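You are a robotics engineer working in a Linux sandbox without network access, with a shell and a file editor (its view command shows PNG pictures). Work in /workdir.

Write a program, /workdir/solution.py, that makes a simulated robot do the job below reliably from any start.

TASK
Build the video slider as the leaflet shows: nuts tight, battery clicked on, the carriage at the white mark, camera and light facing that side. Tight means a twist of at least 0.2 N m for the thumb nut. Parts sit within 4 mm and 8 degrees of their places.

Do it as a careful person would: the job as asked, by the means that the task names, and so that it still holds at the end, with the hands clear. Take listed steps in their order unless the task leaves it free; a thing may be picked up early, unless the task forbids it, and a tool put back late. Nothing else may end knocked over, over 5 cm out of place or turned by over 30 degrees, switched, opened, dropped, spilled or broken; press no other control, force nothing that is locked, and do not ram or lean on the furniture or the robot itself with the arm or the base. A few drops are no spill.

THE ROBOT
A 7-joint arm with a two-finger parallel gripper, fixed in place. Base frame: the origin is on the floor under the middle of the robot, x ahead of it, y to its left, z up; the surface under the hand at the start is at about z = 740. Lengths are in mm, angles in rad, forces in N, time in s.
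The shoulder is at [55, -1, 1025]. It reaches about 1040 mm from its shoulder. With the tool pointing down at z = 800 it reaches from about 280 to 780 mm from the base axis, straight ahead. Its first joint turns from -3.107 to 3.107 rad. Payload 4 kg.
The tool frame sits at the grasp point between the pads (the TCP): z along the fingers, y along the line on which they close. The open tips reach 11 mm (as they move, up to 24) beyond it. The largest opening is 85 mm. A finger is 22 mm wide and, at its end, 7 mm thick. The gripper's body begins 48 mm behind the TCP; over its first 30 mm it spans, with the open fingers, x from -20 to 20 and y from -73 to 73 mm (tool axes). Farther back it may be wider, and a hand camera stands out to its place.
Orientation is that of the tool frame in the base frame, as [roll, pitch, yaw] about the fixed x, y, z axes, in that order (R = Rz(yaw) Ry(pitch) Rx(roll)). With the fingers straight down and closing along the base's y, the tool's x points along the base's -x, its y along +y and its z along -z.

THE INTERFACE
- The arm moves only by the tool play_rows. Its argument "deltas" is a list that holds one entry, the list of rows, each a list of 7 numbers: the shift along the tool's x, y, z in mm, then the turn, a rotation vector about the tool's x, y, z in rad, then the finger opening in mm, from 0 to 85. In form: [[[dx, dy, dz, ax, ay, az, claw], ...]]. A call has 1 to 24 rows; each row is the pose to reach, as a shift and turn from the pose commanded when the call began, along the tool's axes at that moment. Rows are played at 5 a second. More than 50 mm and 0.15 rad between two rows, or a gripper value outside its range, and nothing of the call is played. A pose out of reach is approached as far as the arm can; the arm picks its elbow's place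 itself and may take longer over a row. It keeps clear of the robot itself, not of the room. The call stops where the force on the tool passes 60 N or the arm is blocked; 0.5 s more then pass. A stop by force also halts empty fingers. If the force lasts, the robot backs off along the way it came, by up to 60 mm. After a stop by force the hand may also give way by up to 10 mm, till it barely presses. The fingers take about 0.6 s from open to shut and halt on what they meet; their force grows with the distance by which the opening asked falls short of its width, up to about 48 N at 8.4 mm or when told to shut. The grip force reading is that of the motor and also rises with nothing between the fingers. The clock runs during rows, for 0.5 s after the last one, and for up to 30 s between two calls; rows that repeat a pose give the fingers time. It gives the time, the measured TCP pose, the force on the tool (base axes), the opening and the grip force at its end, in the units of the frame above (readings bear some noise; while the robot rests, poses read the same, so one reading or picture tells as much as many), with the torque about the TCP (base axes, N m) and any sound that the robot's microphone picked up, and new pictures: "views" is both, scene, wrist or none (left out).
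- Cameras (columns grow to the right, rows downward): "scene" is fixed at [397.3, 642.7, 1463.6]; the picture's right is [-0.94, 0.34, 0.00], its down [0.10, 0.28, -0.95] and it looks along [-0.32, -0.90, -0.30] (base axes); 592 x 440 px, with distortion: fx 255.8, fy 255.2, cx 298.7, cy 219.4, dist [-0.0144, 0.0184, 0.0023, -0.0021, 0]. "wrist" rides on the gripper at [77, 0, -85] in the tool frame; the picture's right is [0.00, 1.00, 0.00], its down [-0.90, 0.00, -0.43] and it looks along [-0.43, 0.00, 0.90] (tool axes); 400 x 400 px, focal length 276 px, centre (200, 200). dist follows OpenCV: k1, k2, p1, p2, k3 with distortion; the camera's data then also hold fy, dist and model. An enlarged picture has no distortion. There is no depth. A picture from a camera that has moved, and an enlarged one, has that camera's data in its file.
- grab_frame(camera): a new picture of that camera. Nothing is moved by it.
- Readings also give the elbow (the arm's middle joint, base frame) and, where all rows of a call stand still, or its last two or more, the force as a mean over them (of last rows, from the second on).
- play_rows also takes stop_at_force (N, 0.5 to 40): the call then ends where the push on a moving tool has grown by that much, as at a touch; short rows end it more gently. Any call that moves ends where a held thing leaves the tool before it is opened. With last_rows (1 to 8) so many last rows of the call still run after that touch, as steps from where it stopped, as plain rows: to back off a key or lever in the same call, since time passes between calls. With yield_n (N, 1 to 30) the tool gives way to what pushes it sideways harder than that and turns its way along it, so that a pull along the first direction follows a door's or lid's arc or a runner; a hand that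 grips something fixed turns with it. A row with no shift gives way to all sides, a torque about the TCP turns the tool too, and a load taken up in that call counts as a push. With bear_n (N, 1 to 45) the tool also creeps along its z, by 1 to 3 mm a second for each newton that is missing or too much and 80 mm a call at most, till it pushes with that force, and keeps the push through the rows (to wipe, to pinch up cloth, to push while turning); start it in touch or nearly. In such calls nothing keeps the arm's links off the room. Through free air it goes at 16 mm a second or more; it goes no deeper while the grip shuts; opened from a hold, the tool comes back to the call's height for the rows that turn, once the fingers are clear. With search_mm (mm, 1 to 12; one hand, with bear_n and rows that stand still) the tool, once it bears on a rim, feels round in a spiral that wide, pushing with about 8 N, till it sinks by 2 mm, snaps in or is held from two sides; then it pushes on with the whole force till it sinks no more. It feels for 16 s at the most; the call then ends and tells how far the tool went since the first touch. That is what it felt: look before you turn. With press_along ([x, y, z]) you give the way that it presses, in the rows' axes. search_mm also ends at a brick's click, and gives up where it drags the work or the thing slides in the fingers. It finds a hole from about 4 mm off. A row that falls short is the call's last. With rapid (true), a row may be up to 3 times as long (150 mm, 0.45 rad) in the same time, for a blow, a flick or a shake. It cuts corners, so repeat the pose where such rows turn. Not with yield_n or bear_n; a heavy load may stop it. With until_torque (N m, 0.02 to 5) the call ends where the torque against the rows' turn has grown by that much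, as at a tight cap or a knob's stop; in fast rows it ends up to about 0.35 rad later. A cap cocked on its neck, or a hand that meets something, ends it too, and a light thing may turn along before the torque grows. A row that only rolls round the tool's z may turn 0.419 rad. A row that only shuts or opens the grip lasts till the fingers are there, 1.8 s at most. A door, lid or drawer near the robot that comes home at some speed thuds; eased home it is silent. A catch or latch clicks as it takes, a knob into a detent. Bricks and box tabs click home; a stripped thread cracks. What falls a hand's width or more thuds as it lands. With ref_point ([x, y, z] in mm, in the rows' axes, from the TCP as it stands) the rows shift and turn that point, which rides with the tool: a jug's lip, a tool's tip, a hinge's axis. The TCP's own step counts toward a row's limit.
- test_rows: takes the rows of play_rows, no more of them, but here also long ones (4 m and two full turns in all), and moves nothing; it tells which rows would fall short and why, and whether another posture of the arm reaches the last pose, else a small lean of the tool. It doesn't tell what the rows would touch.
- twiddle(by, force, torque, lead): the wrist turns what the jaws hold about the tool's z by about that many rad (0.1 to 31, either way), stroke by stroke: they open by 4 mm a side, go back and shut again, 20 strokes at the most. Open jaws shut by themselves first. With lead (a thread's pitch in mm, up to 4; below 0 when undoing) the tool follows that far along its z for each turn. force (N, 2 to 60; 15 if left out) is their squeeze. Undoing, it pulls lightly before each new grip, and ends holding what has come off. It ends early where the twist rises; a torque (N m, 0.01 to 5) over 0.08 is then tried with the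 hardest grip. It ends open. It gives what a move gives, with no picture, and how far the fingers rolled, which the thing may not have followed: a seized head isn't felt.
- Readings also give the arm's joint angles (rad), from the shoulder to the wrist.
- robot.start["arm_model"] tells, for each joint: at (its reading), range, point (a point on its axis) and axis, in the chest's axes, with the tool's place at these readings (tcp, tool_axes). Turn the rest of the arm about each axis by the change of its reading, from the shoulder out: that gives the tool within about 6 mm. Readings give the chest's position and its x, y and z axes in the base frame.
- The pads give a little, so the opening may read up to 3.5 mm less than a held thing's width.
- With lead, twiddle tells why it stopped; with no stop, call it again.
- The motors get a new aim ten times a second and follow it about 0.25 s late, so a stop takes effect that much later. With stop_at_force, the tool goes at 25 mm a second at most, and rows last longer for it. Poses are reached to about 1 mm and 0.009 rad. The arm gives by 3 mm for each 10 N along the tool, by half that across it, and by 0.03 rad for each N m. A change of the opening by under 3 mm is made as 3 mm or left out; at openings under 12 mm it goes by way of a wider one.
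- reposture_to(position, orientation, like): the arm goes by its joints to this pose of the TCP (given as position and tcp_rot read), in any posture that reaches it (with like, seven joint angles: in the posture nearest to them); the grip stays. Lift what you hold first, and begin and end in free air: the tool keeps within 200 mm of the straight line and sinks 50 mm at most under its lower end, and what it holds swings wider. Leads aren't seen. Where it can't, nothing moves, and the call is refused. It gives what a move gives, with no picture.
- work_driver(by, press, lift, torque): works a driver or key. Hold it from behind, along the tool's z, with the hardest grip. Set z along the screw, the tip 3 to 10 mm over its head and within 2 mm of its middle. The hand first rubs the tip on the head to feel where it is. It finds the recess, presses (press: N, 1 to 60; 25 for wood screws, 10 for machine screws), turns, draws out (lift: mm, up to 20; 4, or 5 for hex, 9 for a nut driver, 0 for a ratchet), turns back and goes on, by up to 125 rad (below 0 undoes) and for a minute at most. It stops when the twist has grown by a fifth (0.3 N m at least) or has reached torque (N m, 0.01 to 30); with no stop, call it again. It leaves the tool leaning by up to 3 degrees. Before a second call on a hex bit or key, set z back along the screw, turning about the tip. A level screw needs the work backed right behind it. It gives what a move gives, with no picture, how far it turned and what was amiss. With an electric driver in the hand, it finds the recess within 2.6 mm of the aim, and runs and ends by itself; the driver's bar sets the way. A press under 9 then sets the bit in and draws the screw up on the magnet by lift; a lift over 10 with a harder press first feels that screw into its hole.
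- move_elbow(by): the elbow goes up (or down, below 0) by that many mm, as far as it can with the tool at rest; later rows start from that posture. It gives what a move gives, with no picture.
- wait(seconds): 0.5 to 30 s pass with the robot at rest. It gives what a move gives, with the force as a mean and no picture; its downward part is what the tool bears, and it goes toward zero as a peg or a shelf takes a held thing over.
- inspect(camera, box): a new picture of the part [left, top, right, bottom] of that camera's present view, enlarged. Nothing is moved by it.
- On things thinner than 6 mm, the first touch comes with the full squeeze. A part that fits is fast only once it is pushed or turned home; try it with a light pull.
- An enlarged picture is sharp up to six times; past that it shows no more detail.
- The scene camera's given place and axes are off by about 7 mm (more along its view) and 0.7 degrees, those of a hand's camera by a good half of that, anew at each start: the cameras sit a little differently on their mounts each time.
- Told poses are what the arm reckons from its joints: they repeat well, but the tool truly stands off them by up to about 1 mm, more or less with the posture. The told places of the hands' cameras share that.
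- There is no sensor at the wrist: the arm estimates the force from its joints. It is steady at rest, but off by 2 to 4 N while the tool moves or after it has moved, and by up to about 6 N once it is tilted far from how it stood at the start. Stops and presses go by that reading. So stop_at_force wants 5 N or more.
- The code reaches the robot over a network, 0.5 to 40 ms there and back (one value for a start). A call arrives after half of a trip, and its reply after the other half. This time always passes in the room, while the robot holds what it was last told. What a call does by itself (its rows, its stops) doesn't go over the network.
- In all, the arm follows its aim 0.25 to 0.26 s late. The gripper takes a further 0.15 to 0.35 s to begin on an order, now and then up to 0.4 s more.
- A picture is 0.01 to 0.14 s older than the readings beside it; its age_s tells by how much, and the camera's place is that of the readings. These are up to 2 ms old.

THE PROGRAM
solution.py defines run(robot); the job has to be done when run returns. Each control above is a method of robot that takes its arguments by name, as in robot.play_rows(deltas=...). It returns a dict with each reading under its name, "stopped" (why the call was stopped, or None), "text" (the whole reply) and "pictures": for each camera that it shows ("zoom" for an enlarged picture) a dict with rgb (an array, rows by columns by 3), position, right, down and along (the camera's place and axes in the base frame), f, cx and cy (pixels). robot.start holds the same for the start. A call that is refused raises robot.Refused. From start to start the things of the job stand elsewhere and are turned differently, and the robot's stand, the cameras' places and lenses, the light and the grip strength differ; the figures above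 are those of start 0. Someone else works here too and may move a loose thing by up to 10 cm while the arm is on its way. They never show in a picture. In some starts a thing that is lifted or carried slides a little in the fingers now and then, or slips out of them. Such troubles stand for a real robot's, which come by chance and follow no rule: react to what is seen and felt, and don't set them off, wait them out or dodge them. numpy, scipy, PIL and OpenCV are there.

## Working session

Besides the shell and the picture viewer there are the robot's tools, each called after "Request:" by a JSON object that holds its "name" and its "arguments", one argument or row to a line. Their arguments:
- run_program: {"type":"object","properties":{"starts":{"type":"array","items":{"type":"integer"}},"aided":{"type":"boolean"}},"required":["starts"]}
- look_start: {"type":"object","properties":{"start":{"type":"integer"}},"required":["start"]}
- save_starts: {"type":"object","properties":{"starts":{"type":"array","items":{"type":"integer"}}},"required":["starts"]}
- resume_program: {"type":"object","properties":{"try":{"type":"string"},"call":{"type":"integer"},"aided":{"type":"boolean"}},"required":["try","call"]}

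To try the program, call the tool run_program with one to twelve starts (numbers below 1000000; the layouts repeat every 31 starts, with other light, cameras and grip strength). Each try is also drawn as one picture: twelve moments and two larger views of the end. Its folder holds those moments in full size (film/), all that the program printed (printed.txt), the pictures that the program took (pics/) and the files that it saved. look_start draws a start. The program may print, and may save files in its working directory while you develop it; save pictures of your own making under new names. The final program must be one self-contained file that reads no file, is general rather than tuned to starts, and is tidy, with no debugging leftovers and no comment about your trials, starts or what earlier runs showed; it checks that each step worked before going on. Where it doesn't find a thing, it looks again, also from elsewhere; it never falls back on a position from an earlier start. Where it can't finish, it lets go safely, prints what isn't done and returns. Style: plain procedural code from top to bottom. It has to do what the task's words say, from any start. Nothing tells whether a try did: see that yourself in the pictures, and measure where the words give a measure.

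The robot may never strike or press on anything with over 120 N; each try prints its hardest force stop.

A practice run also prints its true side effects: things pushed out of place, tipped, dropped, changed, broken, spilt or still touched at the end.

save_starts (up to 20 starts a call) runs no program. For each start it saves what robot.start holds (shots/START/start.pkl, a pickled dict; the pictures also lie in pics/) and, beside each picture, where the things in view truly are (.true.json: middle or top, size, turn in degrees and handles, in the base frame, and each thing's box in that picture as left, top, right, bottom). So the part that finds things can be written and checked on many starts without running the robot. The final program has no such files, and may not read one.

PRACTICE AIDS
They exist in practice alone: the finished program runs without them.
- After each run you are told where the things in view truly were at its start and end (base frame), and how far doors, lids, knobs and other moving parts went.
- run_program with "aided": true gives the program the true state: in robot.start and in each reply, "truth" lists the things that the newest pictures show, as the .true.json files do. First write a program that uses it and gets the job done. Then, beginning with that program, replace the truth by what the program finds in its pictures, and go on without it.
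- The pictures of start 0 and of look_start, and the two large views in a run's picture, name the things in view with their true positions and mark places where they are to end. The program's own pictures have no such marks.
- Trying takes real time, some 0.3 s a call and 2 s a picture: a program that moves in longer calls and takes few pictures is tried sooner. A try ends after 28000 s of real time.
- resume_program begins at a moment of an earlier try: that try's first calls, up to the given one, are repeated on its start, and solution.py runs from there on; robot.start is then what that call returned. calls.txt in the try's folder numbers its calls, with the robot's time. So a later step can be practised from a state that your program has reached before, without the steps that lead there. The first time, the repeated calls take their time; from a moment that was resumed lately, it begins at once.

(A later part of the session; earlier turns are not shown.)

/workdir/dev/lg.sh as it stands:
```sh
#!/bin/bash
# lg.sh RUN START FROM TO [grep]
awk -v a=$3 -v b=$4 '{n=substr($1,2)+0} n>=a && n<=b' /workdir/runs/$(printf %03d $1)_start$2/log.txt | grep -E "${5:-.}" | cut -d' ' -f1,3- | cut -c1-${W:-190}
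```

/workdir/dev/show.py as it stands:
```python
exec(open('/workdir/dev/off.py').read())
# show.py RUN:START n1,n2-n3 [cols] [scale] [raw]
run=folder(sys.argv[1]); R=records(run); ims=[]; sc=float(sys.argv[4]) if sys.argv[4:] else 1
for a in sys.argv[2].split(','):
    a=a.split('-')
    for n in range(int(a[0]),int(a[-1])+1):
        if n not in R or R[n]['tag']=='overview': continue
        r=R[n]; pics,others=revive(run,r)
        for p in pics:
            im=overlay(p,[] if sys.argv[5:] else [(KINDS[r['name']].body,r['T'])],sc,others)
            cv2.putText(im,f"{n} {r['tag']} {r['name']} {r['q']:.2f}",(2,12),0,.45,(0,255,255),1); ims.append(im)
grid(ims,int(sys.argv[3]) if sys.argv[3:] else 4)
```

Request:
{"name": "run_program", "arguments": {
  "starts": [0,10,11,12,13,14,15,35],
  "aided": true
}}

```text
start 0: the program ran to its end; ended at 2142 s after 969 calls; force stops 0; side effects: none; picture: runs/018_start0/film.png
truly, at the start (base frame, mm): slider base middle [486.0, -421.0, 770.0], turned -137.0 degrees; rod saddle middle [578.0, -96.0, 750.0], turned -48.0 degrees; slider rod middle [291.0, -274.0, 759.0], turned -135.0 degrees; rod clamp middle [513.0, -232.0, 748.0], turned -38.0 degrees; rod saddle middle [488.0, -115.0, 750.0], turned 146.0 degrees; slider rod middle [324.0, -308.0, 759.0], turned -135.0 degrees; rod clamp middle [621.0, -131.0, 748.0], turned 147.0 degrees; carriage middle [415.0, -349.0, 753.0], turned -140.0 degrees; bubble level middle [598.0, -416.0, 748.0], turned 23.0 degrees; camera riser middle [719.0, -299.0, 756.0], turned -44.0 degrees; mini camera middle [294.0, -661.0, 764.0], turned -38.0 degrees; accessory post middle [150.0, -516.0, 780.0], turned -115.0 degrees; accessory post middle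 [123.0, -575.0, 780.0], turned -115.0 degrees; memory drive middle [402.0, -637.0, 766.0], turned 178.0 degrees; microphone middle [558.0, -503.0, 770.0], turned 178.0 degrees; windscreen middle [377.0, -769.0, 761.0], turned -9.0 degrees
truly, at the end (base frame, mm): slider base middle [486.0, -421.0, 770.0], turned -137.0 degrees; rod saddle middle [370.0, -530.0, 762.0], turned -137.0 degrees; slider rod middle [474.0, -408.0, 772.0], turned -137.0 degrees; rod clamp middle [370.0, -531.0, 780.0], turned 42.0 degrees; rod saddle middle [602.0, -313.0, 762.0], turned 43.0 degrees; slider rod middle [498.0, -435.0, 772.0], turned -137.0 degrees; rod clamp middle [602.0, -313.0, 780.0], turned 42.0 degrees; carriage middle [487.0, -421.0, 787.0], turned -137.0 degrees; bubble level middle [522.0, -388.0, 803.0], turned 74.0 degrees; camera riser middle [488.0, -422.0, 808.0], turned 43.0 degrees; mini camera middle [483.0, -417.0, 840.0], turned -137.0 degrees; accessory post middle [546.0, -367.0, 819.0], turned 134.0 degrees; accessory post middle [429.0, -476.0, 819.0], turned 133.0 degrees; memory drive middle [454.0, -453.0, 810.0], turned -137.0 degrees; microphone middle [546.0, -367.0, 868.0], turned 134.0 degrees; windscreen middle [545.0, -367.0, 889.0], turned 13.0 degrees
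Trouble: the microphone does not go in.
Trouble: the filter does not sit in its place.
The slider is built.

start 10: the program ran to its end; ended at 1921 s after 766 calls; force stops 0; side effects: none; picture: runs/018_start10/film.png
truly, at the start (base frame, mm): slider base middle [452.0, -449.0, 770.0], turned -134.0 degrees; rod saddle middle [595.0, -217.0, 750.0], turned 9.0 degrees; slider rod middle [316.0, -269.0, 759.0], turned -137.0 degrees; rod clamp middle [660.0, -173.0, 748.0], turned -177.0 degrees; rod saddle middle [544.0, -41.0, 750.0], turned 173.0 degrees; slider rod middle [349.0, -305.0, 759.0], turned -137.0 degrees; rod clamp middle [510.0, -259.0, 748.0], turned 4.0 degrees; carriage middle [402.0, -366.0, 753.0], turned -135.0 degrees; camera riser middle [486.0, -89.0, 756.0], turned 58.0 degrees; mini camera middle [319.0, -635.0, 764.0], turned -57.0 degrees; accessory post middle [191.0, -516.0, 780.0], turned -132.0 degrees; accessory post middle [147.0, -564.0, 780.0], turned -132.0 degrees; memory drive middle [404.0, -707.0, 766.0], turned 1.0 degrees; microphone middle [324.0, -468.0, 770.0], turned -141.0 degrees; windscreen middle [264.0, -696.0, 761.0], turned 39.0 degrees; cube light middle [234.0, -612.0, 762.0], turned 3.0 degrees
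truly, at the end (base frame, mm): slider base middle [453.0, -449.0, 770.0], turned -134.0 degrees; rod saddle middle [564.0, -334.0, 762.0], turned -134.0 degrees; slider rod middle [466.0, -462.0, 772.0], turned 46.0 degrees; rod clamp middle [563.0, -336.0, 780.0], turned -136.0 degrees; rod saddle middle [342.0, -563.0, 762.0], turned 46.0 degrees; slider rod middle [440.0, -437.0, 772.0], turned 46.0 degrees; rod clamp middle [342.0, -563.0, 780.0], turned -136.0 degrees; carriage middle [455.0, -448.0, 787.0], turned -134.0 degrees; camera riser middle [455.0, -448.0, 808.0], turned 136.0 degrees; mini camera middle [451.0, -444.0, 840.0], turned -134.0 degrees; accessory post middle [510.0, -391.0, 819.0], turned -133.0 degrees; accessory post middle [399.0, -506.0, 819.0], turned -44.0 degrees; memory drive middle [423.0, -481.0, 810.0], turned 46.0 degrees; microphone middle [511.0, -391.0, 868.0], turned -43.0 degrees; windscreen middle [510.0, -391.0, 889.0], turned 117.0 degrees; cube light middle [396.0, -503.0, 860.0], turned -134.0 degrees
Trouble: the clamp is no longer where it was.
The slider is built.

start 11: the program ran to its end; ended at 1910 s after 782 calls; force stops 0; side effects: none; picture: runs/018_start11/film.png
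truly, at the start (base frame, mm): slider base middle [491.0, -436.0, 770.0], turned -135.0 degrees; rod saddle middle [500.0, -145.0, 750.0], turned 156.0 degrees; slider rod middle [312.0, -299.0, 759.0], turned -135.0 degrees; rod clamp middle [591.0, -200.0, 748.0], turned -148.0 degrees; rod saddle middle [490.0, -304.0, 750.0], turned 86.0 degrees; slider rod middle [346.0, -333.0, 759.0], turned -135.0 degrees; rod clamp middle [597.0, -109.0, 748.0], turned 27.0 degrees; carriage middle [371.0, -413.0, 753.0], turned -136.0 degrees; bubble level middle [604.0, -486.0, 748.0], turned 73.0 degrees; camera riser middle [521.0, -58.0, 756.0], turned -96.0 degrees; mini camera middle [308.0, -643.0, 764.0], turned -110.0 degrees; accessory post middle [189.0, -502.0, 780.0], turned -143.0 degrees; accessory post middle [137.0, -541.0, 780.0], turned -143.0 degrees; memory drive middle [344.0, -730.0, 766.0], turned 32.0 degrees; microphone middle [59.0, -570.0, 770.0], turned -180.0 degrees; windscreen middle [407.0, -753.0, 761.0], turned -153.0 degrees
truly, at the end (base frame, mm): slider base middle [491.0, -435.0, 770.0], turned -135.0 degrees; slider rod middle [479.0, -422.0, 772.0], turned 45.0 degrees; rod clamp middle [604.0, -324.0, 780.0], turned -138.0 degrees; rod saddle middle [604.0, -324.0, 762.0], turned 45.0 degrees; slider rod middle [504.0, -449.0, 772.0], turned -135.0 degrees; rod clamp middle [378.0, -547.0, 780.0], turned -137.0 degrees; carriage middle [490.0, -437.0, 787.0], turned -135.0 degrees; bubble level middle [525.0, -404.0, 803.0], turned 0.0 degrees; mini camera middle [486.0, -433.0, 840.0], turned -135.0 degrees; accessory post middle [547.0, -381.0, 819.0], turned -135.0 degrees; microphone middle [547.0, -382.0, 868.0],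 turned 45.0 degrees; windscreen middle [547.0, -382.0, 889.0], turned -128.0 degrees; cube light middle [431.0, -491.0, 860.0], turned -135.0 degrees; colour filter middle [423.0, -483.0, 875.0], turned 45.0 degrees; thumb nut middle [604.0, -324.0, 796.0], turned -54.0 degrees; thumb nut middle [378.0, -547.0, 796.0], turned 38.0 degrees
Trouble: the saddle is no longer where it was.
The slider is built.

start 12: the program ran to its end; ended at 893 s after 477 calls; force stops 0; side effects: none; picture: runs/018_start12/film.png
truly, at the start (base frame, mm): slider base middle [509.0, -332.0, 770.0], turned -135.0 degrees; rod saddle middle [513.0, -158.0, 750.0], turned 173.0 degrees; slider rod middle [323.0, -170.0, 759.0], turned -131.0 degrees; rod clamp middle [834.0, -225.0, 748.0], turned -84.0 degrees; rod saddle middle [612.0, -109.0, 750.0], turned 158.0 degrees; slider rod middle [360.0, -201.0, 759.0], turned -131.0 degrees; rod clamp middle [538.0, 26.0, 748.0], turned -165.0 degrees; carriage middle [406.0, -296.0, 753.0], turned -142.0 degrees; bubble level middle [605.0, -38.0, 748.0], turned 111.0 degrees; camera riser middle [724.0, -259.0, 756.0], turned 58.0 degrees; mini camera middle [322.0, -516.0, 764.0], turned -138.0 degrees; accessory post middle [189.0, -418.0, 780.0], turned -133.0 degrees; accessory post middle [145.0, -465.0, 780.0], turned -133.0 degrees; memory drive middle [225.0, -672.0, 766.0], turned 123.0 degrees; microphone middle [515.0, -455.0, 770.0], turned -34.0 degrees; windscreen middle [346.0, -656.0, 761.0], turned -79.0 degrees
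truly, at the end (base frame, mm): slider base middle [509.0, -332.0, 770.0], turned -135.0 degrees; rod saddle middle [397.0, -445.0, 762.0], turned -135.0 degrees; slider rod middle [496.0, -320.0, 772.0], turned -135.0 degrees; rod clamp middle [834.0, -225.0, 748.0], turned -84.0 degrees; rod saddle middle [622.0, -220.0, 762.0], turned -135.0 degrees; slider rod middle [522.0, -345.0, 772.0], turned -135.0 degrees; rod clamp middle [538.0, 26.0, 748.0], turned -165.0 degrees; carriage middle [406.0, -296.0, 753.0], turned -142.0 degrees; bubble level middle [605.0, -38.0, 748.0], turned 111.0 degrees; camera riser middle [549.0, -148.0, 756.0], turned 80.0 degrees; mini camera middle [322.0, -516.0, 764.0], turned -138.0 degrees; accessory post middle [189.0, -418.0, 780.0], turned -133.0 degrees; accessory post middle [145.0, -465.0, 780.0], turned -133.0 degrees; memory drive middle [225.0, -672.0, 766.0], turned 123.0 degrees; microphone middle [515.0, -455.0, 770.0], turned -34.0 degrees; windscreen middle [346.0, -656.0, 761.0], turned -79.0 degrees
Trouble: a move was stopped (stopped in row 11: the held thing left the tool; the commanded pose is now the measured one).
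Trouble: the nut is no longer where it was.
Trouble: the clamp cannot be gripped.
Trouble: the clamp cannot be gripped.
Trouble: the clamp cannot be gripped.
Trouble: the clamp cannot be gripped.
Not done: right clamp, left clamp, right nut, left nut, carriage, level, riser, drive, left post, right post, camera, light, microphone, battery, filter, windscreen.

start 13: the program ran to its end; ended at 1887 s after 765 calls; force stops 0; side effects: none; picture: runs/018_start13/film.png
truly, at the start (base frame, mm): slider base middle [466.0, -432.0, 770.0], turned 49.0 degrees; rod saddle middle [503.0, -174.0, 750.0], turned 81.0 degrees; slider rod middle [270.0, -223.0, 759.0], turned -138.0 degrees; rod clamp middle [586.0, -216.0, 748.0], turned -58.0 degrees; rod saddle middle [494.0, -53.0, 750.0], turned 126.0 degrees; slider rod middle [302.0, -259.0, 759.0], turned -138.0 degrees; rod clamp middle [580.0, -148.0, 748.0], turned -33.0 degrees; carriage middle [334.0, -368.0, 753.0], turned -148.0 degrees; bubble level middle [721.0, -354.0, 748.0], turned 129.0 degrees; camera riser middle [847.0, -328.0, 756.0], turned 142.0 degrees; mini camera middle [242.0, -647.0, 764.0], turned 45.0 degrees; accessory post middle [152.0, -463.0, 780.0], turned -135.0 degrees; accessory post middle [106.0, -509.0, 780.0], turned -135.0 degrees; memory drive middle [102.0, -350.0, 766.0], turned 14.0 degrees; microphone middle [276.0, -590.0, 770.0], turned -76.0 degrees; windscreen middle [54.0, -570.0, 761.0], turned 122.0 degrees
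truly, at the end (base frame, mm): slider base middle [466.0, -432.0, 770.0], turned 49.0 degrees; rod saddle middle [363.0, -553.0, 762.0], turned -131.0 degrees; slider rod middle [454.0, -420.0, 772.0], turned -131.0 degrees; rod clamp middle [362.0, -553.0, 780.0], turned -132.0 degrees; rod saddle middle [571.0, -313.0, 762.0], turned -131.0 degrees; slider rod middle [481.0, -444.0, 772.0], turned -131.0 degrees; rod clamp middle [571.0, -312.0, 780.0], turned 48.0 degrees; carriage middle [466.0, -433.0, 787.0], turned 49.0 degrees; bubble level middle [435.0, -470.0, 803.0], turned -115.0 degrees; camera riser middle [467.0, -433.0, 808.0], turned -131.0 degrees; mini camera middle [472.0, -438.0, 840.0], turned 48.0 degrees; accessory post middle [414.0, -494.0, 819.0], turned 49.0 degrees; memory drive middle [497.0, -399.0, 810.0], turned 49.0 degrees; microphone middle [414.0, -494.0, 868.0], turned -131.0 degrees; windscreen middle [415.0, -494.0, 889.0], turned -113.0 degrees; cube light middle [522.0, -376.0, 860.0], turned 49.0 degrees
Trouble: the saddle is no longer where it was.
The slider is built.

start 14: the program ran to its end; ended at 1868 s after 742 calls; force stops 0; side effects: none; picture: runs/018_start14/film.png
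truly, at the start (base frame, mm): slider base middle [475.0, -431.0, 770.0], turned -134.0 degrees; rod saddle middle [717.0, -309.0, 750.0], turned 121.0 degrees; slider rod middle [312.0, -254.0, 759.0], turned -135.0 degrees; rod clamp middle [479.0, -264.0, 748.0], turned -61.0 degrees; rod saddle middle [570.0, -60.0, 750.0], turned 22.0 degrees; slider rod middle [346.0, -288.0, 759.0], turned -135.0 degrees; rod clamp middle [542.0, -227.0, 748.0], turned -115.0 degrees; carriage middle [351.0, -409.0, 753.0], turned -140.0 degrees; bubble level middle [725.0, -209.0, 748.0], turned -157.0 degrees; camera riser middle [507.0, -133.0, 756.0], turned 45.0 degrees; mini camera middle [338.0, -636.0, 764.0], turned -157.0 degrees; accessory post middle [192.0, -498.0, 780.0], turned -151.0 degrees; accessory post middle [135.0, -529.0, 780.0], turned -151.0 degrees; memory drive middle [202.0, -649.0, 766.0], turned -106.0 degrees; microphone middle [377.0, -702.0, 770.0], turned -155.0 degrees; windscreen middle [498.0, -532.0, 761.0], turned 171.0 degrees
truly, at the end (base frame, mm): slider base middle [475.0, -431.0, 770.0], turned -134.0 degrees; rod saddle middle [364.0, -545.0, 762.0], turned 46.0 degrees; slider rod middle [488.0, -444.0, 772.0], turned -134.0 degrees; rod clamp middle [364.0, -546.0, 780.0], turned 45.0 degrees; rod saddle middle [586.0, -317.0, 762.0], turned -134.0 degrees; slider rod middle [462.0, -419.0, 772.0], turned -134.0 degrees; rod clamp middle [586.0, -317.0, 780.0], turned -136.0 degrees; carriage middle [476.0, -431.0, 787.0], turned -134.0 degrees; bubble level middle [510.0, -396.0, 803.0], turned 171.0 degrees; camera riser middle [477.0, -431.0, 808.0], turned 136.0 degrees; mini camera middle [473.0, -426.0, 840.0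], turned -134.0 degrees; accessory post middle [532.0, -373.0, 819.0], turned 136.0 degrees; accessory post middle [421.0, -488.0, 819.0], turned -134.0 degrees; memory drive middle [444.0, -464.0, 810.0], turned 46.0 degrees; microphone middle [532.0, -374.0, 868.0], turned -134.0 degrees; windscreen middle [532.0, -373.0, 889.0], turned 165.0 degrees
The slider is built.

start 15: the program ran to its end; ended at 2298 s after 1050 calls; force stops 0; side effects: none; picture: runs/018_start15/film.png
truly, at the start (base frame, mm): slider base middle [418.0, -500.0, 770.0], turned -134.0 degrees; rod saddle middle [436.0, -307.0, 750.0], turned -75.0 degrees; slider rod middle [206.0, -352.0, 759.0], turned -135.0 degrees; rod clamp middle [523.0, -213.0, 748.0], turned 171.0 degrees; rod saddle middle [592.0, -262.0, 750.0], turned 129.0 degrees; slider rod middle [240.0, -386.0, 759.0], turned -135.0 degrees; rod clamp middle [443.0, -138.0, 748.0], turned 69.0 degrees; carriage middle [337.0, -447.0, 753.0], turned -137.0 degrees; bubble level middle [419.0, -198.0, 748.0], turned 80.0 degrees; camera riser middle [433.0, -633.0, 756.0], turned 103.0 degrees; mini camera middle [225.0, -684.0, 764.0], turned -148.0 degrees; accessory post middle [110.0, -584.0, 780.0], turned -136.0 degrees; accessory post middle [63.0, -629.0, 780.0], turned -136.0 degrees; memory drive middle [223.0, -770.0, 766.0], turned 92.0 degrees; microphone middle [373.0, -709.0, 770.0], turned -143.0 degrees; windscreen middle [224.0, -570.0, 761.0], turned -90.0 degrees
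truly, at the end (base frame, mm): slider base middle [417.0, -498.0, 770.0], turned -126.0 degrees; rod saddle middle [511.0, -369.0, 762.0], turned 54.0 degrees; slider rod middle [403.0, -488.0, 772.0], turned 54.0 degrees; rod clamp middle [324.0, -627.0, 780.0], turned -128.0 degrees; rod saddle middle [324.0, -626.0, 762.0], turned 54.0 degrees; slider rod middle [432.0, -509.0, 772.0], turned 54.0 degrees; rod clamp middle [511.0, -369.0, 780.0], turned 52.0 degrees; carriage middle [421.0, -494.0, 787.0], turned -126.0 degrees; bubble level middle [450.0, -455.0, 803.0], turned 173.0 degrees; camera riser middle [422.0, -494.0, 808.0], turned -126.0 degrees; mini camera middle [417.0, -490.0, 840.0], turned -126.0 degrees; accessory post middle [469.0, -429.0, 819.0], turned 144.0 degrees; accessory post middle [374.0, -558.0, 819.0], turned -38.0 degrees; memory drive middle [394.0, -531.0, 810.0], turned -126.0 degrees; microphone middle [468.0, -429.0, 868.0], turned -126.0 degrees; windscreen middle [457.0, -259.0, 761.0], turned 77.0 degrees
Trouble: the filter does not sit in its place.
Trouble: the filter does not go in.
Trouble: the arm fell short of its aim.
Trouble: the arm fell short of its aim.
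Trouble: the filter cannot be gripped.
Not done: filter, windscreen.

start 35: the program ran to its end; ended at 2173 s after 909 calls; force stops 0; side effects: none; picture: runs/018_start35/film.png
truly, at the start (base frame, mm): slider base middle [544.0, -493.0, 770.0], turned -132.0 degrees; rod saddle middle [557.0, -320.0, 750.0], turned -121.0 degrees; slider rod middle [381.0, -237.0, 747.0], turned -136.0 degrees; rod clamp middle [591.0, -244.0, 748.0], turned 39.0 degrees; rod saddle middle [562.0, -134.0, 750.0], turned -44.0 degrees; slider rod middle [382.0, -343.0, 759.0], turned -136.0 degrees; rod clamp middle [689.0, -314.0, 748.0], turned -141.0 degrees; carriage middle [448.0, -416.0, 753.0], turned -148.0 degrees; bubble level middle [607.0, -188.0, 748.0], turned -161.0 degrees; camera riser middle [691.0, -190.0, 756.0], turned -50.0 degrees; mini camera middle [325.0, -684.0, 764.0], turned -142.0 degrees; accessory post middle [181.0, -574.0, 780.0], turned -140.0 degrees; accessory post middle [131.0, -616.0, 780.0], turned -140.0 degrees; memory drive middle [188.0, -716.0, 766.0], turned -58.0 degrees; microphone middle [386.0, -705.0, 770.0], turned 132.0 degrees; windscreen middle [352.0, -784.0, 761.0], turned -167.0 degrees
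truly, at the end (base frame, mm): slider base middle [538.0, -486.0, 770.0], turned -135.0 degrees; rod saddle middle [650.0, -372.0, 762.0], turned -135.0 degrees; slider rod middle [526.0, -473.0, 772.0], turned 45.0 degrees; rod clamp middle [650.0, -373.0, 780.0], turned 44.0 degrees; slider rod middle [551.0, -499.0, 772.0], turned 45.0 degrees; rod clamp middle [426.0, -600.0, 780.0], turned 44.0 degrees; carriage middle [538.0, -487.0, 787.0], turned -135.0 degrees; bubble level middle [573.0, -453.0, 803.0], turned -121.0 degrees; camera riser middle [538.0, -487.0, 808.0], turned -135.0 degrees; mini camera middle [534.0, -482.0, 840.0], turned -135.0 degrees; accessory post middle [594.0, -430.0, 819.0], turned -44.0 degrees; accessory post middle [482.0, -544.0, 819.0], turned -135.0 degrees; memory drive middle [506.0, -520.0, 810.0], turned -135.0 degrees; microphone middle [595.0, -430.0, 868.0], turned 136.0 degrees; windscreen middle [595.0, -431.0, 889.0], turned -146.0 degrees; cube light middle [479.0, -541.0, 860.0], turned -135.0 degrees
Trouble: the saddle is no longer where it was.
Trouble: the filter does not sit in its place.
Trouble: the filter does not sit in its place.
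Trouble: the filter does not sit in its place.
Trouble: the filter does not sit in its place.
The slider is built.
```

```bash
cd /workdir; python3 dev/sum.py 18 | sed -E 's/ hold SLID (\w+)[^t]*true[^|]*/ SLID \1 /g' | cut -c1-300
```

```text
018_start0 The slider is built. | #967 2133s ===== end real 2517 cpu 194
  #118 right saddle: fit18 SLID saddle 
  #517 left post: 2 taps fit88 SLID post 
  #547 right post: fit96 SLID post 
  #625 microphone: 42 taps #814 TROUBLE the microphone does not go in
  #852 battery: #886 'snap'}
  #887 filter: 2 taps #916 TROUBLE the filter does not sit in its place
018_start10 The slider is built. | #764 1910s ===== end real 2318 cpu 233
  #271 left clamp: #279 TROUBLE the clamp is no longer where it was | fit44 examine clamp 0.00
  #560 right post: 3 taps 
  #672 battery: #710 'snap'}
018_start11 The slider is built. | #780 1899s ===== end real 2269 cpu 179
  #117 right saddle: #125 TROUBLE the saddle is no longer where it was | fit16 examine saddle 0.04
  #370 left nut: twists 0.06 (0.00 0.01 0.04 0.10 0.00 0.23 0.09 0.23 -0.01 0.26 -0.12 -0.15 -0.12 0.36)
  #563 left post: 2 taps fit91 SLID post | fit92 SLID post 
  #591 right post: fit99 SLID post 
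  #690 battery: #727 'snap'}
018_start12 Not done: right clamp, left clamp, right nut, left nut, carr | #475 877s ===== end real 1071 cpu 191
  #133 left saddle: #146 'thud'} | #146 TROUBLE a move was stopped (stopped in row 11: the held thing left the tool; the commanded pose is now the mea | fit21 examine saddle 0.35
  #264 right clamp: staged | fit39 SLID riser | staged | #346 TROUBLE the nut is no longer where it was | staged | fit45 examine nut 0.07 | staged | #427 TROUBLE the clamp cannot be gripped | staged | #443 TROUBLE the clamp cannot be gripped | staged | #459 TROUBLE the clamp cannot be gripped | stag
018_start13 The slider is built. | #763 1876s ===== end real 2248 cpu 178
  #114 right saddle: fit16 SLID saddle 
  #141 left saddle: #149 TROUBLE the saddle is no longer where it was | fit22 examine saddle 0.09 | fit25 SLID saddle 
  #429 carriage: fit66 SLID carriage | fit67 SLID carriage 
  #461 level: 2 taps 
  #570 right post: 2 taps fit98 SLID post 
  #628 light: fit110 SLID light 
  #653 microphone: fit116 SLID microphone 
  #678 battery: #712 'snap'}
018_start14 The slider is built. | #740 1858s ===== end real 2206 cpu 207
  #345 left nut: 3 taps 
  #491 drive: fit82 SLID drive 
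  #518 left post: fit88 SLID post 
  #592 light: 3 taps 
  #650 battery: #686 'snap'}
018_start15 Not done: filter, windscreen. | #1047 2273s ===== end real 2909 cpu 248
  #359 left nut: twists -0.08 (0.00 0.07 0.22 0.37 0.40 0.24 0.25 0.42 0.28 0.04 -0.06 0.26 0.39 0.35)
  #531 left post: 3 taps 
  #566 right post: fit94 SLID post 
  #665 battery: #704 'snap'}
  #705 filter: 36 taps #735 TROUBLE the filter does not sit in its place | fit166 SLID filter | #898 TROUBLE the filter does not go in | #902 TROUBLE the arm fell short of its aim | #905 TROUBLE the arm fell short of its aim | fit175 examine filter -0.04 | staged | fit184 SLID windscreen | staged | 
018_start35 The slider is built. | #907 2164s ===== end real 2487 cpu 209
  #119 right saddle: #150 TROUBLE the saddle is no longer where it was | fit20 examine saddle 0.06
  #567 left post: 3 taps fit95 SLID post 
  #602 right post: fit103 SLID post 
  #626 camera: fit108 SLID camera 
  #702 battery: fit126 SLID battery | #739 'snap'}
  #740 filter: 5 taps #769 TROUBLE the filter does not sit in its place | fit139 SLID filter | #798 TROUBLE the filter does not sit in its place | #827 TROUBLE the filter does not sit in its place | fit153 SLID filter | #856 TROUBLE the filter does not sit in its place | fit160 SLID filter 
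```

```bash
cd /workdir && W=230 dev/lg.sh 18 35 740 798 "hold|host|seated|landed|pushed|examine|grip"; echo; W=230 dev/lg.sh 18 15 705 775 "hold|host|seated|landed|pushed|examine|grip" | head -32; grep -h "seated filter" runs/018_*/log.txt | cut -d' ' -f6-
```

```text
#744 fit130 examine filter q 0.96 [93 -569.9 744] 2 
#749 grip filter opening 2.80 width 3.20
#750 fit132 hold firm filter 0.90 [-0.1 -0.4 0] 0 | 0.84 [-0.4 -0.4 0.1] 0 | 0.55 [-0.7 -0.2 0] -12 | true 
#754 fit133 hold firm filter 0.94 [0 -0.1 0.1] 1 | 0.81 [0.1 -0.1 0.6] 0 | 0.79 [0.1 -0.1 0.5] 0 | 0.63 [0.3 -0.1 0] 3 | true 
#754 fit134 host light q 0.77 [482.2 -543.7 837.4] 0.90 [-0.08 -0.05 -0.01] 
#756 landed [-0.14 -0.56 32.31] [-1 -2 5] F (-0.30 -1.00 2.20) op 2.80 
#757 pushed [0.92 -0.07 4.51] [2 -5 3] F (-3.70 0.80 10.60) op 2.80 
#758 pushed [0.85 0 4.41] [2 -5 3] F (-3.50 0.60 10.50) op 2.80 
#765 fit135 seated filter q 0.94 [471.9 -531.2 848.6] [-1.01 -0.54 3.33] [-28 -0 -6] 
#769 fit136 seated filter q 0.94 [471.6 -531.8 849.7] [0.05 0.08 4.49] [-26 0 -6] 
#773 fit137 examine filter q 0.92 [471.3 -532.1 850.8] 2 
#779 grip filter opening 2.80 width 3.20
#780 fit139 hold SLID filter 0.38 [0 -0 0] 0 | 0.77 [-0 -0.5 -0] 0 | 0.13 [1.2 0.1 0.2] 83 | true 
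#783 fit140 hold firm filter 0.99 [0 -0 0] 1 | 0.89 [-0.1 -0 0.4] 0 | 0.84 [-0.1 -0.1 0.4] 0 | 0.52 [-0.7 -0.2 0.6] 13 | true 
#783 fit141 host light q 0.86 [482.8 -543.5 837.4] 0.76 [0.49 -1.01 -0.01] 
#785 landed [0.26 -0.16 33.11] [-4 2 2] F (1.60 0.00 2.00) op 2.80 
#786 pushed [0.3 -0.66 4.5] [-4 -4 2] F (-0.80 1.40 11.70) op 2.80 
#787 pushed [0.08 -0.45 4.4] [-4 -4 2] F (-0.70 1.60 11.00) op 2.80 
#794 fit142 seated filter q 0.96 [471.3 -532.3 850.4] [0.04 -0.31 5.15] [-28 1 2] 
#798 fit143 seated filter q 0.96 [471.5 -532.1 849.5] [-0.36 -0.28 4.28] [-28 -0 2] 

#709 fit122 examine filter q 0.96 [21.1 -586.4 743.9] 2 
#715 grip filter opening 2.80 width 3.20
#716 fit124 hold firm filter 1.00 [-0.1 0.4 -0] 0 | 0.95 [-0.3 0.4 -0] 0 | 0.70 [-0.4 0.4 -0.1] 0 | true 
#720 fit125 hold firm filter 1.00 [0 0 -0] 0 | 0.89 [0 0 1] 0 | 0.84 [0 0 1] 0 | 0.75 [0.3 0 -0.6] 7 | true 
#720 fit126 host light q 0.87 [364.5 -558.9 837.8] 0.89 [0.86 -0.81 -0] 
#722 landed [-0.01 0.24 32.28] [-3 -0 3] F (0.60 -2.00 1.50) op 2.80 
#723 pushed [1.04 0.55 5.78] [3 -4 3] F (-1.20 -0.20 11.70) op 2.80 
#724 pushed [1.04 0.49 5.68] [2 -4 3] F (-1.20 0.00 11.60) op 2.80 
#731 fit127 seated filter q 0.97 [353.2 -547.9 852] [-0.06 0.06 6.43] [-23 -1 8] 
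#735 fit128 seated filter q 0.97 [353.1 -547.9 852.3] [-0.05 -0.02 6.79] [-23 1 8] 
#739 fit129 examine filter q 0.87 [351.9 -548.7 854.9] 2 
#745 grip filter opening 2.80 width 3.20
#746 fit131 hold firm filter 1.00 [-0.2 0.4 -0] 0 | 0.95 [-0.4 0.4 -0] 0 | 0.21 [2 0.4 0.4] 147 | true 
#750 fit132 hold firm filter 0.85 [-0 0 0] 0 | 0.75 [0 0 0.1] 0 | 0.81 [-0 0 -7.7] 0 | 0.75 [-3.4 -0 -2.6] 32 | true 
#750 fit133 host light q 0.25 [366.2 -559.7 837.8] 0.89 [2.15 -1.25 -0] 
#754 fit134 examine light q 0.90 [373.8 -559.7 837.6] 2 
#756 fit135 hold firm filter 0.89 [-0 -0 0] 0 | 0.79 [-0 -0 0.2] 0 | 0.83 [-0 -0 -7.8] 0 | 0.73 [-3.5 -0 -2.7] 34 | true 
#756 fit136 host light q 0.91 [374.1 -559.7 837.6] 0.90 [0.3 -0.08 -0.01] 
#758 landed [2.49 -0.92 36] [1 -10 -2] F (-2.00 -3.60 5.80) op 2.80 
#760 fit137 hold firm filter 0.87 [0 -0 0] 0 | 0.80 [-0 -0 4.8] 0 | 0.75 [-0 -0 4.9] 0 | 0.67 [-2.1 -0 -2.1] 114 | true 
#762 landed [2.49 -0.56 35.8] [1 -9 -1] F (-2.50 -1.50 6.40) op 2.80 
#764 fit138 hold firm filter 0.87 [0 -0 0] 0 | 0.81 [-0 -0 1.3] 0 | 0.76 [-0 -0 1.3] 0 | 0.68 [2.5 0 3.2] -72 | true 
#766 landed [2.06 -0.17 35.49] [-0 -7 -1] F (-0.50 -2.90 5.20) op 2.80 
#768 fit139 hold firm filter 0.82 [-0 -0 0] 0 | 0.77 [-0 -0 2.5] 0 | 0.68 [-0 0 4.9] 0 | 0.59 [2.6 0 3] -63 | true 
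#770 landed [1.88 -0.5 35.69] [-0 -8 -1] F (-1.80 -2.50 4.50) op 2.80 
#772 fit140 hold firm filter 0.87 [0 0 0] 0 | 0.79 [-0 0 4.8] 0 | 0.74 [-0 0 4.8] 0 | 0.65 [2.3 0 3] -45 | true 
#774 landed [1.63 -0.31 35.39] [-1 -8 -1] F (-1.90 -0.90 6.10) op 2.80 
q 0.94 [418.2 -464.5 850.4] [-0.1 -0.29 5.17] [-25 -0 -9] 
q 0.95 [417.9 -464.9 850.5] [0.29 -0.13 5.25] [-25 -8 -8] 
q 0.94 [418.5 -464.1 846.9] [-0.87 -0.26 1.67] [-25 -1 -3] 
q 0.98 [388.6 -494.5 845.6] [-0.14 0.18 0.39] [-11 4 4] 
q 0.90 [422.5 -482.7 846.9] [0.07 -0.02 1.6] [-17 -4 4] 
q 0.98 [530.7 -383.3 847.9] [0.17 -0.26 1.22] [1 2 25] 
q 0.89 [409.8 -477.3 847.1] [-1.24 -0.25 1.78] [-30 -0 4] 
q 0.97 [353.2 -547.9 852] [-0.06 0.06 6.43] [-23 -1 8] 
q 0.97 [353.1 -547.9 852.3] [-0.05 -0.02 6.79] [-23 1 8] 
q 0.94 [471.9 -531.2 848.6] [-1.01 -0.54 3.33] [-28 -0 -6] 
q 0.94 [471.6 -531.8 849.7] [0.05 0.08 4.49] [-26 0 -6] 
q 0.96 [471.3 -532.3 850.4] [0.04 -0.31 5.15] [-28 1 2] 
q 0.96 [471.5 -532.1 849.5] [-0.36 -0.28 4.28] [-28 -0 2] 
q 0.94 [472.3 -531.2 847.7] [-1.31 -0.17 2.52] [-23 1 -0] 
q 0.95 [471.7 -531.9 849.2] [-0.44 -0.01 4.01] [-22 5 -1] 
q 0.95 [472.9 -530.7 846.7] [-2.28 -0.35 1.47] [-30 -4 -7] 
q 0.97 [471.3 -532.2 850.2] [-0.2 -0.35 5] [-29 -6 -11] 
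q 0.96 [472.4 -531 846.5] [-2.1 -0.61 1.28] [-35 -3 -0] 
```

```bash
cd /workdir && grep -E "(examine|host) (base|light)" runs/018_start15/log.txt | cut -d' ' -f1,3- | tail -8; grep -h -A12 "grip filter" runs/018_start1{0,1,3,4}/log.txt | grep -E "landed|pushed" | cut -d' ' -f3-; OMP_NUM_THREADS=1 python3 dev/show.py 18:15 127,131,133,134,136,137 4 1
```

```text
#443 fit64 host base q 0.00 [417.7 -500.4 739.6] 0.00 [-0 0 0] [-0.44 -0.29 -0.14]
#619 fit104 examine light q 0.95 [124.6 -770.2 740] 2 
#720 fit126 host light q 0.87 [364.5 -558.9 837.8] 0.89 [0.86 -0.81 -0] 
#750 fit133 host light q 0.25 [366.2 -559.7 837.8] 0.89 [2.15 -1.25 -0] 
#754 fit134 examine light q 0.90 [373.8 -559.7 837.6] 2 
#756 fit136 host light q 0.91 [374.1 -559.7 837.6] 0.90 [0.3 -0.08 -0.01] 
#828 fit154 examine light q 0.89 [373.6 -559.5 837.6] 2 
#830 fit156 host light q 0.95 [374 -559.4 837.6] 0.90 [0.4 0.13 0] 
landed [-1.05 0.06 34.23] [-1 2 3] F (-0.90 1.40 3.00) op 2.90 
pushed [0.59 0.52 0.23] [1 -1 -0] F (-1.90 1.50 5.30) op 2.90 
pushed [0.38 0.6 -0.07] [1 -1 1] F (-1.90 1.70 5.00) op 2.90 
landed [-0.24 0.08 33.09] [3 3 2] F (1.60 -0.80 1.80) op 2.80 
pushed [-0.09 0.43 1.29] [5 2 2] F (1.80 0.70 6.60) op 2.80 
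pushed [-0.17 0.5 1.19] [5 2 2] F (1.80 0.90 7.00) op 2.80 
landed [0.07 -0.13 32.28] [-1 -1 6] F (0.80 -1.40 1.80) op 2.80 
pushed [0.75 -1.08 -0.42] [-3 -4 8] F (1.10 -1.10 5.90) op 2.80 
pushed [0.69 -1.01 -0.62] [-3 -2 8] F (1.20 -1.00 5.80) op 2.80 
landed [0.16 -0.15 32.95] [1 -1 -1] F (-1.50 1.00 0.80) op 2.80 
pushed [0.37 0.73 3.95] [7 -3 -1] F (-2.70 1.70 9.70) op 2.80 
pushed [0.37 0.73 3.95] [7 -3 -1] F (-2.60 1.60 9.60) op 2.80 
```

View /workdir/tmp/a.png

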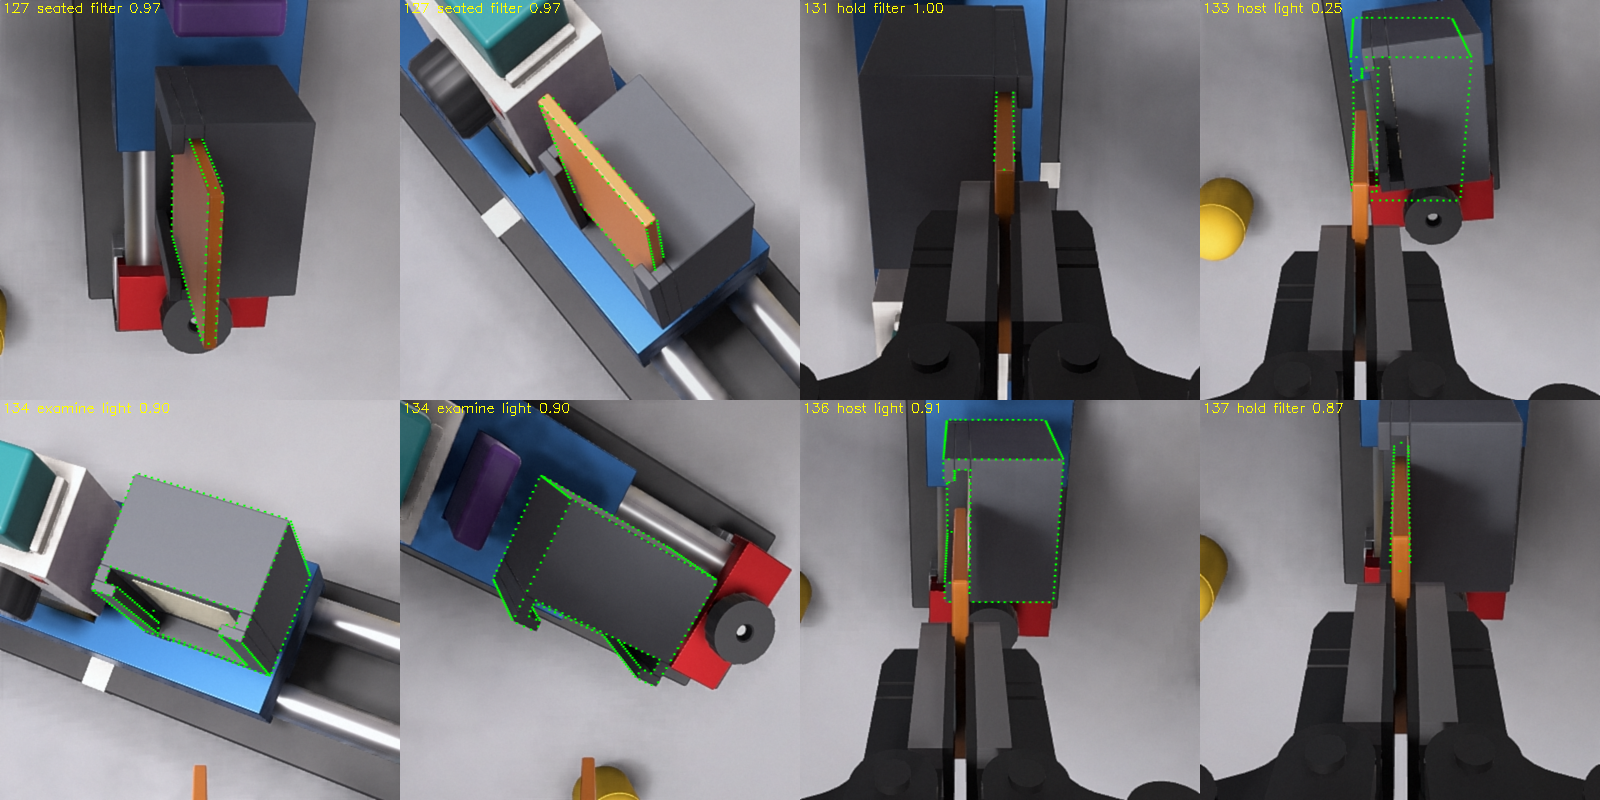

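```bash
cd /workdir; W=210 dev/lg.sh 18 0 625 645 "hold|host|seated|landed|pushed|examine|grip|plan" ; W=210 dev/lg.sh 18 0 646 852 "host|examine|plan|pushed"; echo; W=210 dev/lg.sh 18 0 517 560 "hold|host|landed"; echo;  W=170 dev/lg.sh 18 12 133 180 | grep -v -E "above|landed|pushed"; W=170 dev/lg.sh 18 12 264 430 "examine|plan .* cost|TROUB"
```

```text
#625 fit110 seated light q 0.95 [428.9 -476.1 837.2] [-0.37 0.19 -0.34] [6 -1 4] 
#630 fit111 examine microphone q 0.82 [557.5 -502.8 739.7] 2 [-0.48 0.19 -0.38]
#630 plan microphone cost 0.11 width 16 spare 15 tcp [0 -1.3 53.86] tilt 0.13 0.13 roll 0.83 -0.19 stretch 682 593
#635 grip microphone opening 16.00 width 16
#636 fit113 hold firm microphone 0.88 [-0.1 -0.4 0] 1 | 0.83 [-0.1 -0.4 0] 1 | 0.58 [-0.8 -0.4 0.9] 8 | true [0.9 0.3 -0.3]
#639 fit114 hold firm microphone 0.54 [0 0 -0.2] 2 | 0.43 [0 0 -0.2] 1 | 0.37 [0 -0 -0.2] 1 | 0.30 [-0.7 0 0.7] 14 | true [0.7 0.9 -0.5]
#639 fit115 host post q 0.94 [544.6 -365.5 783.4] 0.43 [-0.62 1.2 0] [-0.34 1.55 -0.65]
#641 landed [-0.05 1.23 14.36] [2 1 -1] F (0.50 -3.60 2.80) op 16.00 
#642 pushed [-0.07 1.15 14.17] [7 3 -5] F (-0.50 -3.30 0.00) op 16.00 
#644 fit116 hold firm microphone 0.56 [0 0 -0] 1 | 0.46 [0 -0 -0] 0 | 0.41 [0 -0 -0] 1 | 0.31 [-0.7 -0 0.8] 10 | true [0.2 0.1 -0.3]
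#668 fit122 examine post q 0.90 [546 -365.5 783.1] 2 [0.63 1.04 -0.92]
#670 fit124 host post q 0.91 [545.7 -365.4 783.1] 0.47 [-0.29 0.12 0] [0.35 1.16 -0.92]
#742 fit142 examine post q 0.90 [546.3 -365.4 783.4] 2 [-0.09 1.1 -0.64]
#744 fit144 host post q 1.00 [546.1 -365.4 783.4] 0.48 [-0.2 0.02 0] [-0.29 1.12 -0.64]
#747 pushed [-0.35 2.03 14.45] [7 3 -5] F (1.40 -0.80 0.10) op 16.00 
#768 pushed [-1.22 2.07 14.23] [10 5 -4] F (0.10 -3.60 2.10) op 16.00 
#821 pushed [-0.26 0.61 -0.67] [-0 -1 -4] F (-0.40 -2.00 3.80) op 16.00 
#822 pushed [-0.21 0.82 -0.67] [2 -2 -4] F (-0.30 -2.10 3.50) op 16.00 
#831 fit163 examine microphone q 0.81 [557.7 -502.5 739.7] 2 [-0.34 0.49 -0.4]
#831 plan microphone cost 0.13 width 16 spare 15 tcp [0 -1.3 53.86] tilt 0.13 0.11 roll -0.77 -1.83 stretch 680 640
#841 fit167 host post q 0.89 [546.2 -366.2 783.4] 0.47 [-0.05 -0.8 0] [-0.13 -0.7 -0.64]
#844 pushed [-0.03 -0.52 -0.22] [-3 4 -2] F (-0.20 -2.80 3.50) op 16.00 
#845 pushed [-0.03 -0.52 -0.22] [-3 4 -2] F (-0.20 -2.80 3.50) op 16.00 

#527 fit88 hold SLID post 0.79 [-0.5 -0 -0] 1 | 0.88 [-0.5 -0 -0] 1 | 0.54 [0.3 -0.2 -0.5] 38 | true [0.5 0.2 -2.3]
#531 fit89 hold firm post 0.94 [0 -0.1 0.1] 0 | 0.86 [-0 -0.1 0.1] 0 | 0.79 [-0 -0.1 0.1] 0 | 0.73 [1.4 -0.1 -1.3] -13 | true [2.1 -0 -2]
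#531 fit90 host carriage q 0.93 [487.1 -421 773.6] 0.28 [0.11 -0.16 0.03] [0.14 -0.04 -0.75]
#533 landed [-0.49 -0.37 13.69] [-0 2 -0] F (-1.20 -1.50 5.60) op 12.00 
#536 fit91 hold firm post 1.00 [-0 0 -0.2] 0 | 0.90 [0 0 -0.2] 0 | 0.85 [0 0 -0.2] 0 | 0.72 [0.2 -0 -0.2] 34 | true [1.6 0 -2.3]
#538 landed [0.37 0.25 11.07] [1 0 0] F (-0.10 -3.40 0.60) op 12.00 
#558 fit95 hold firm post 0.85 [-0.6 0 -0] 1 | 0.80 [-0.6 0 -0] 1 | 0.63 [0.4 -0.2 -0.7] 38 | true [1 0.5 -2.4]

#133 fit17 seated saddle q 0.89 [396.5 -445.4 752.6] [0.07 0.55 0.52] [-2 -4 -2] [-0.45 -0.39 0.33]
#133 ===== left saddle real 402 cpu 63
#137 fit18 examine saddle q 0.96 [611.5 -109 740.2] 2 [-0.52 0.02 -0.02]
#137 plan saddle cost 0.41 width 58.80 spare 15 tcp [-0 0 22.96] tilt 0.00 0.00 roll -0.20 -1.98 stretch 564 606
#141 fit19 refit saddle q 0.91 [611.9 -108.4 740.4] 1.00 [-0.13 -0.66 0.14] [-0.16 0.57 0.12]
#143 grip saddle opening 58.90 width 58.80
#144 fit20 hold firm saddle 0.91 [-0.2 -0.8 -0] 1 | 0.86 [-0.2 -0.8 -0] 1 | 0.59 [0.5 -0.9 -0.9] 13 | true [0.4 -0.4 0]
#146 SOUND {'heard': 'thud'}
#146 STOP stopped in row 11: the held thing left the tool; the commanded pose is now the measured one time: 281.6
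#146 TROUBLE a move was stopped (stopped in row 11: the held thing left the tool; the commanded pose is now the measured one)
#151 fit21 examine saddle q 0.35 [624.5 -141.7 740] 2 [-9.54 -9.69 -0.23]
#163 spotted saddle ((0.80 [633 -132 740] [-0 0 1]) (0.69 [633 -132 760] [-0.1 -0 -1]) (0.51 [625 -125 748] [1 0 0]) (0.38 [690 14 750] [1 -0 0.1]))
#167 fit22 examine saddle q 0.89 [633.8 -132.1 740.2] 2 [-0.21 -0.14 -0.05]
#167 plan saddle cost 0.80 width 58.80 spare 15 tcp [-0 0 25.96] tilt 0.00 0.00 roll -0.55 1.16 stretch 591 606
#171 fit23 refit saddle q 0.93 [633.9 -131.5 740.2] 1.00 [0.38 -0.58 0.03] [-0.07 0.53 -0.02]
#173 grip saddle opening 58.90 width 58.80
#174 fit24 hold firm saddle 0.89 [-0.1 -0.7 -0] 1 | 0.86 [-0 -0.8 -0] 1 | 0.59 [0.7 -0.9 -1] 19 | true [0.4 0.3 -0]
#178 fit25 hold firm saddle 0.93 [0 -0.1 -0.1] 1 | 0.82 [0 -0.1 -0.1] 0 | 0.77 [0 -0.1 -0.1] 0 | 0.69 [0.7 -0.1 -0.8] 0 | true [0.7 0.2 0]
#178 fit26 host base q 0.94 [508 -332.8 739.9] 0.37 [-0.93 -0.26 -0.01] [-1.16 -0.7 0.1]
#269 fit36 examine clamp q 0.95 [834.2 -224.5 740.1] 2 [0.22 0.53 -0.18]
#285 fit37 examine riser q 0.97 [724.5 -259 739.6] 2 [0.52 -0.04 -0.43]
#297 plan riser cost 0.05 width 36 spare 15 tcp [-2.18 0 32.53] tilt 0.13 0.13 roll -0.21 0.15 stretch 674 471
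#314 fit41 examine clamp q 0.94 [834.3 -224.7 740.4] 2 [0.28 0.32 0.17]
#330 fit42 examine nut q 0.88 [698.1 -171.8 740.3] 2 
#342 plan nut cost 0.00 width 26 spare 15 tcp [-0 0 27.52] tilt 0.00 0.00 roll -1.33 0.32 stretch 663 488
#346 TROUBLE the nut is no longer where it was
#351 fit44 examine clamp q 0.95 [834.2 -224.7 740.3] 2 [0.24 0.36 0.04]
#367 fit45 examine nut q 0.07 [686.4 -162.4 740.1] 2 
#384 fit46 examine nut q 0.87 [649.1 -93.7 740.1] 2 
#396 plan nut cost 0.00 width 26 spare 15 tcp [-0 0 27.52] tilt 0.00 0.00 roll 0.78 -0.17 stretch 599 462
#415 fit50 examine clamp q 0.97 [834.4 -224.7 740.4] 2 [0.37 0.35 0.18]
#427 TROUBLE the clamp cannot be gripped
```

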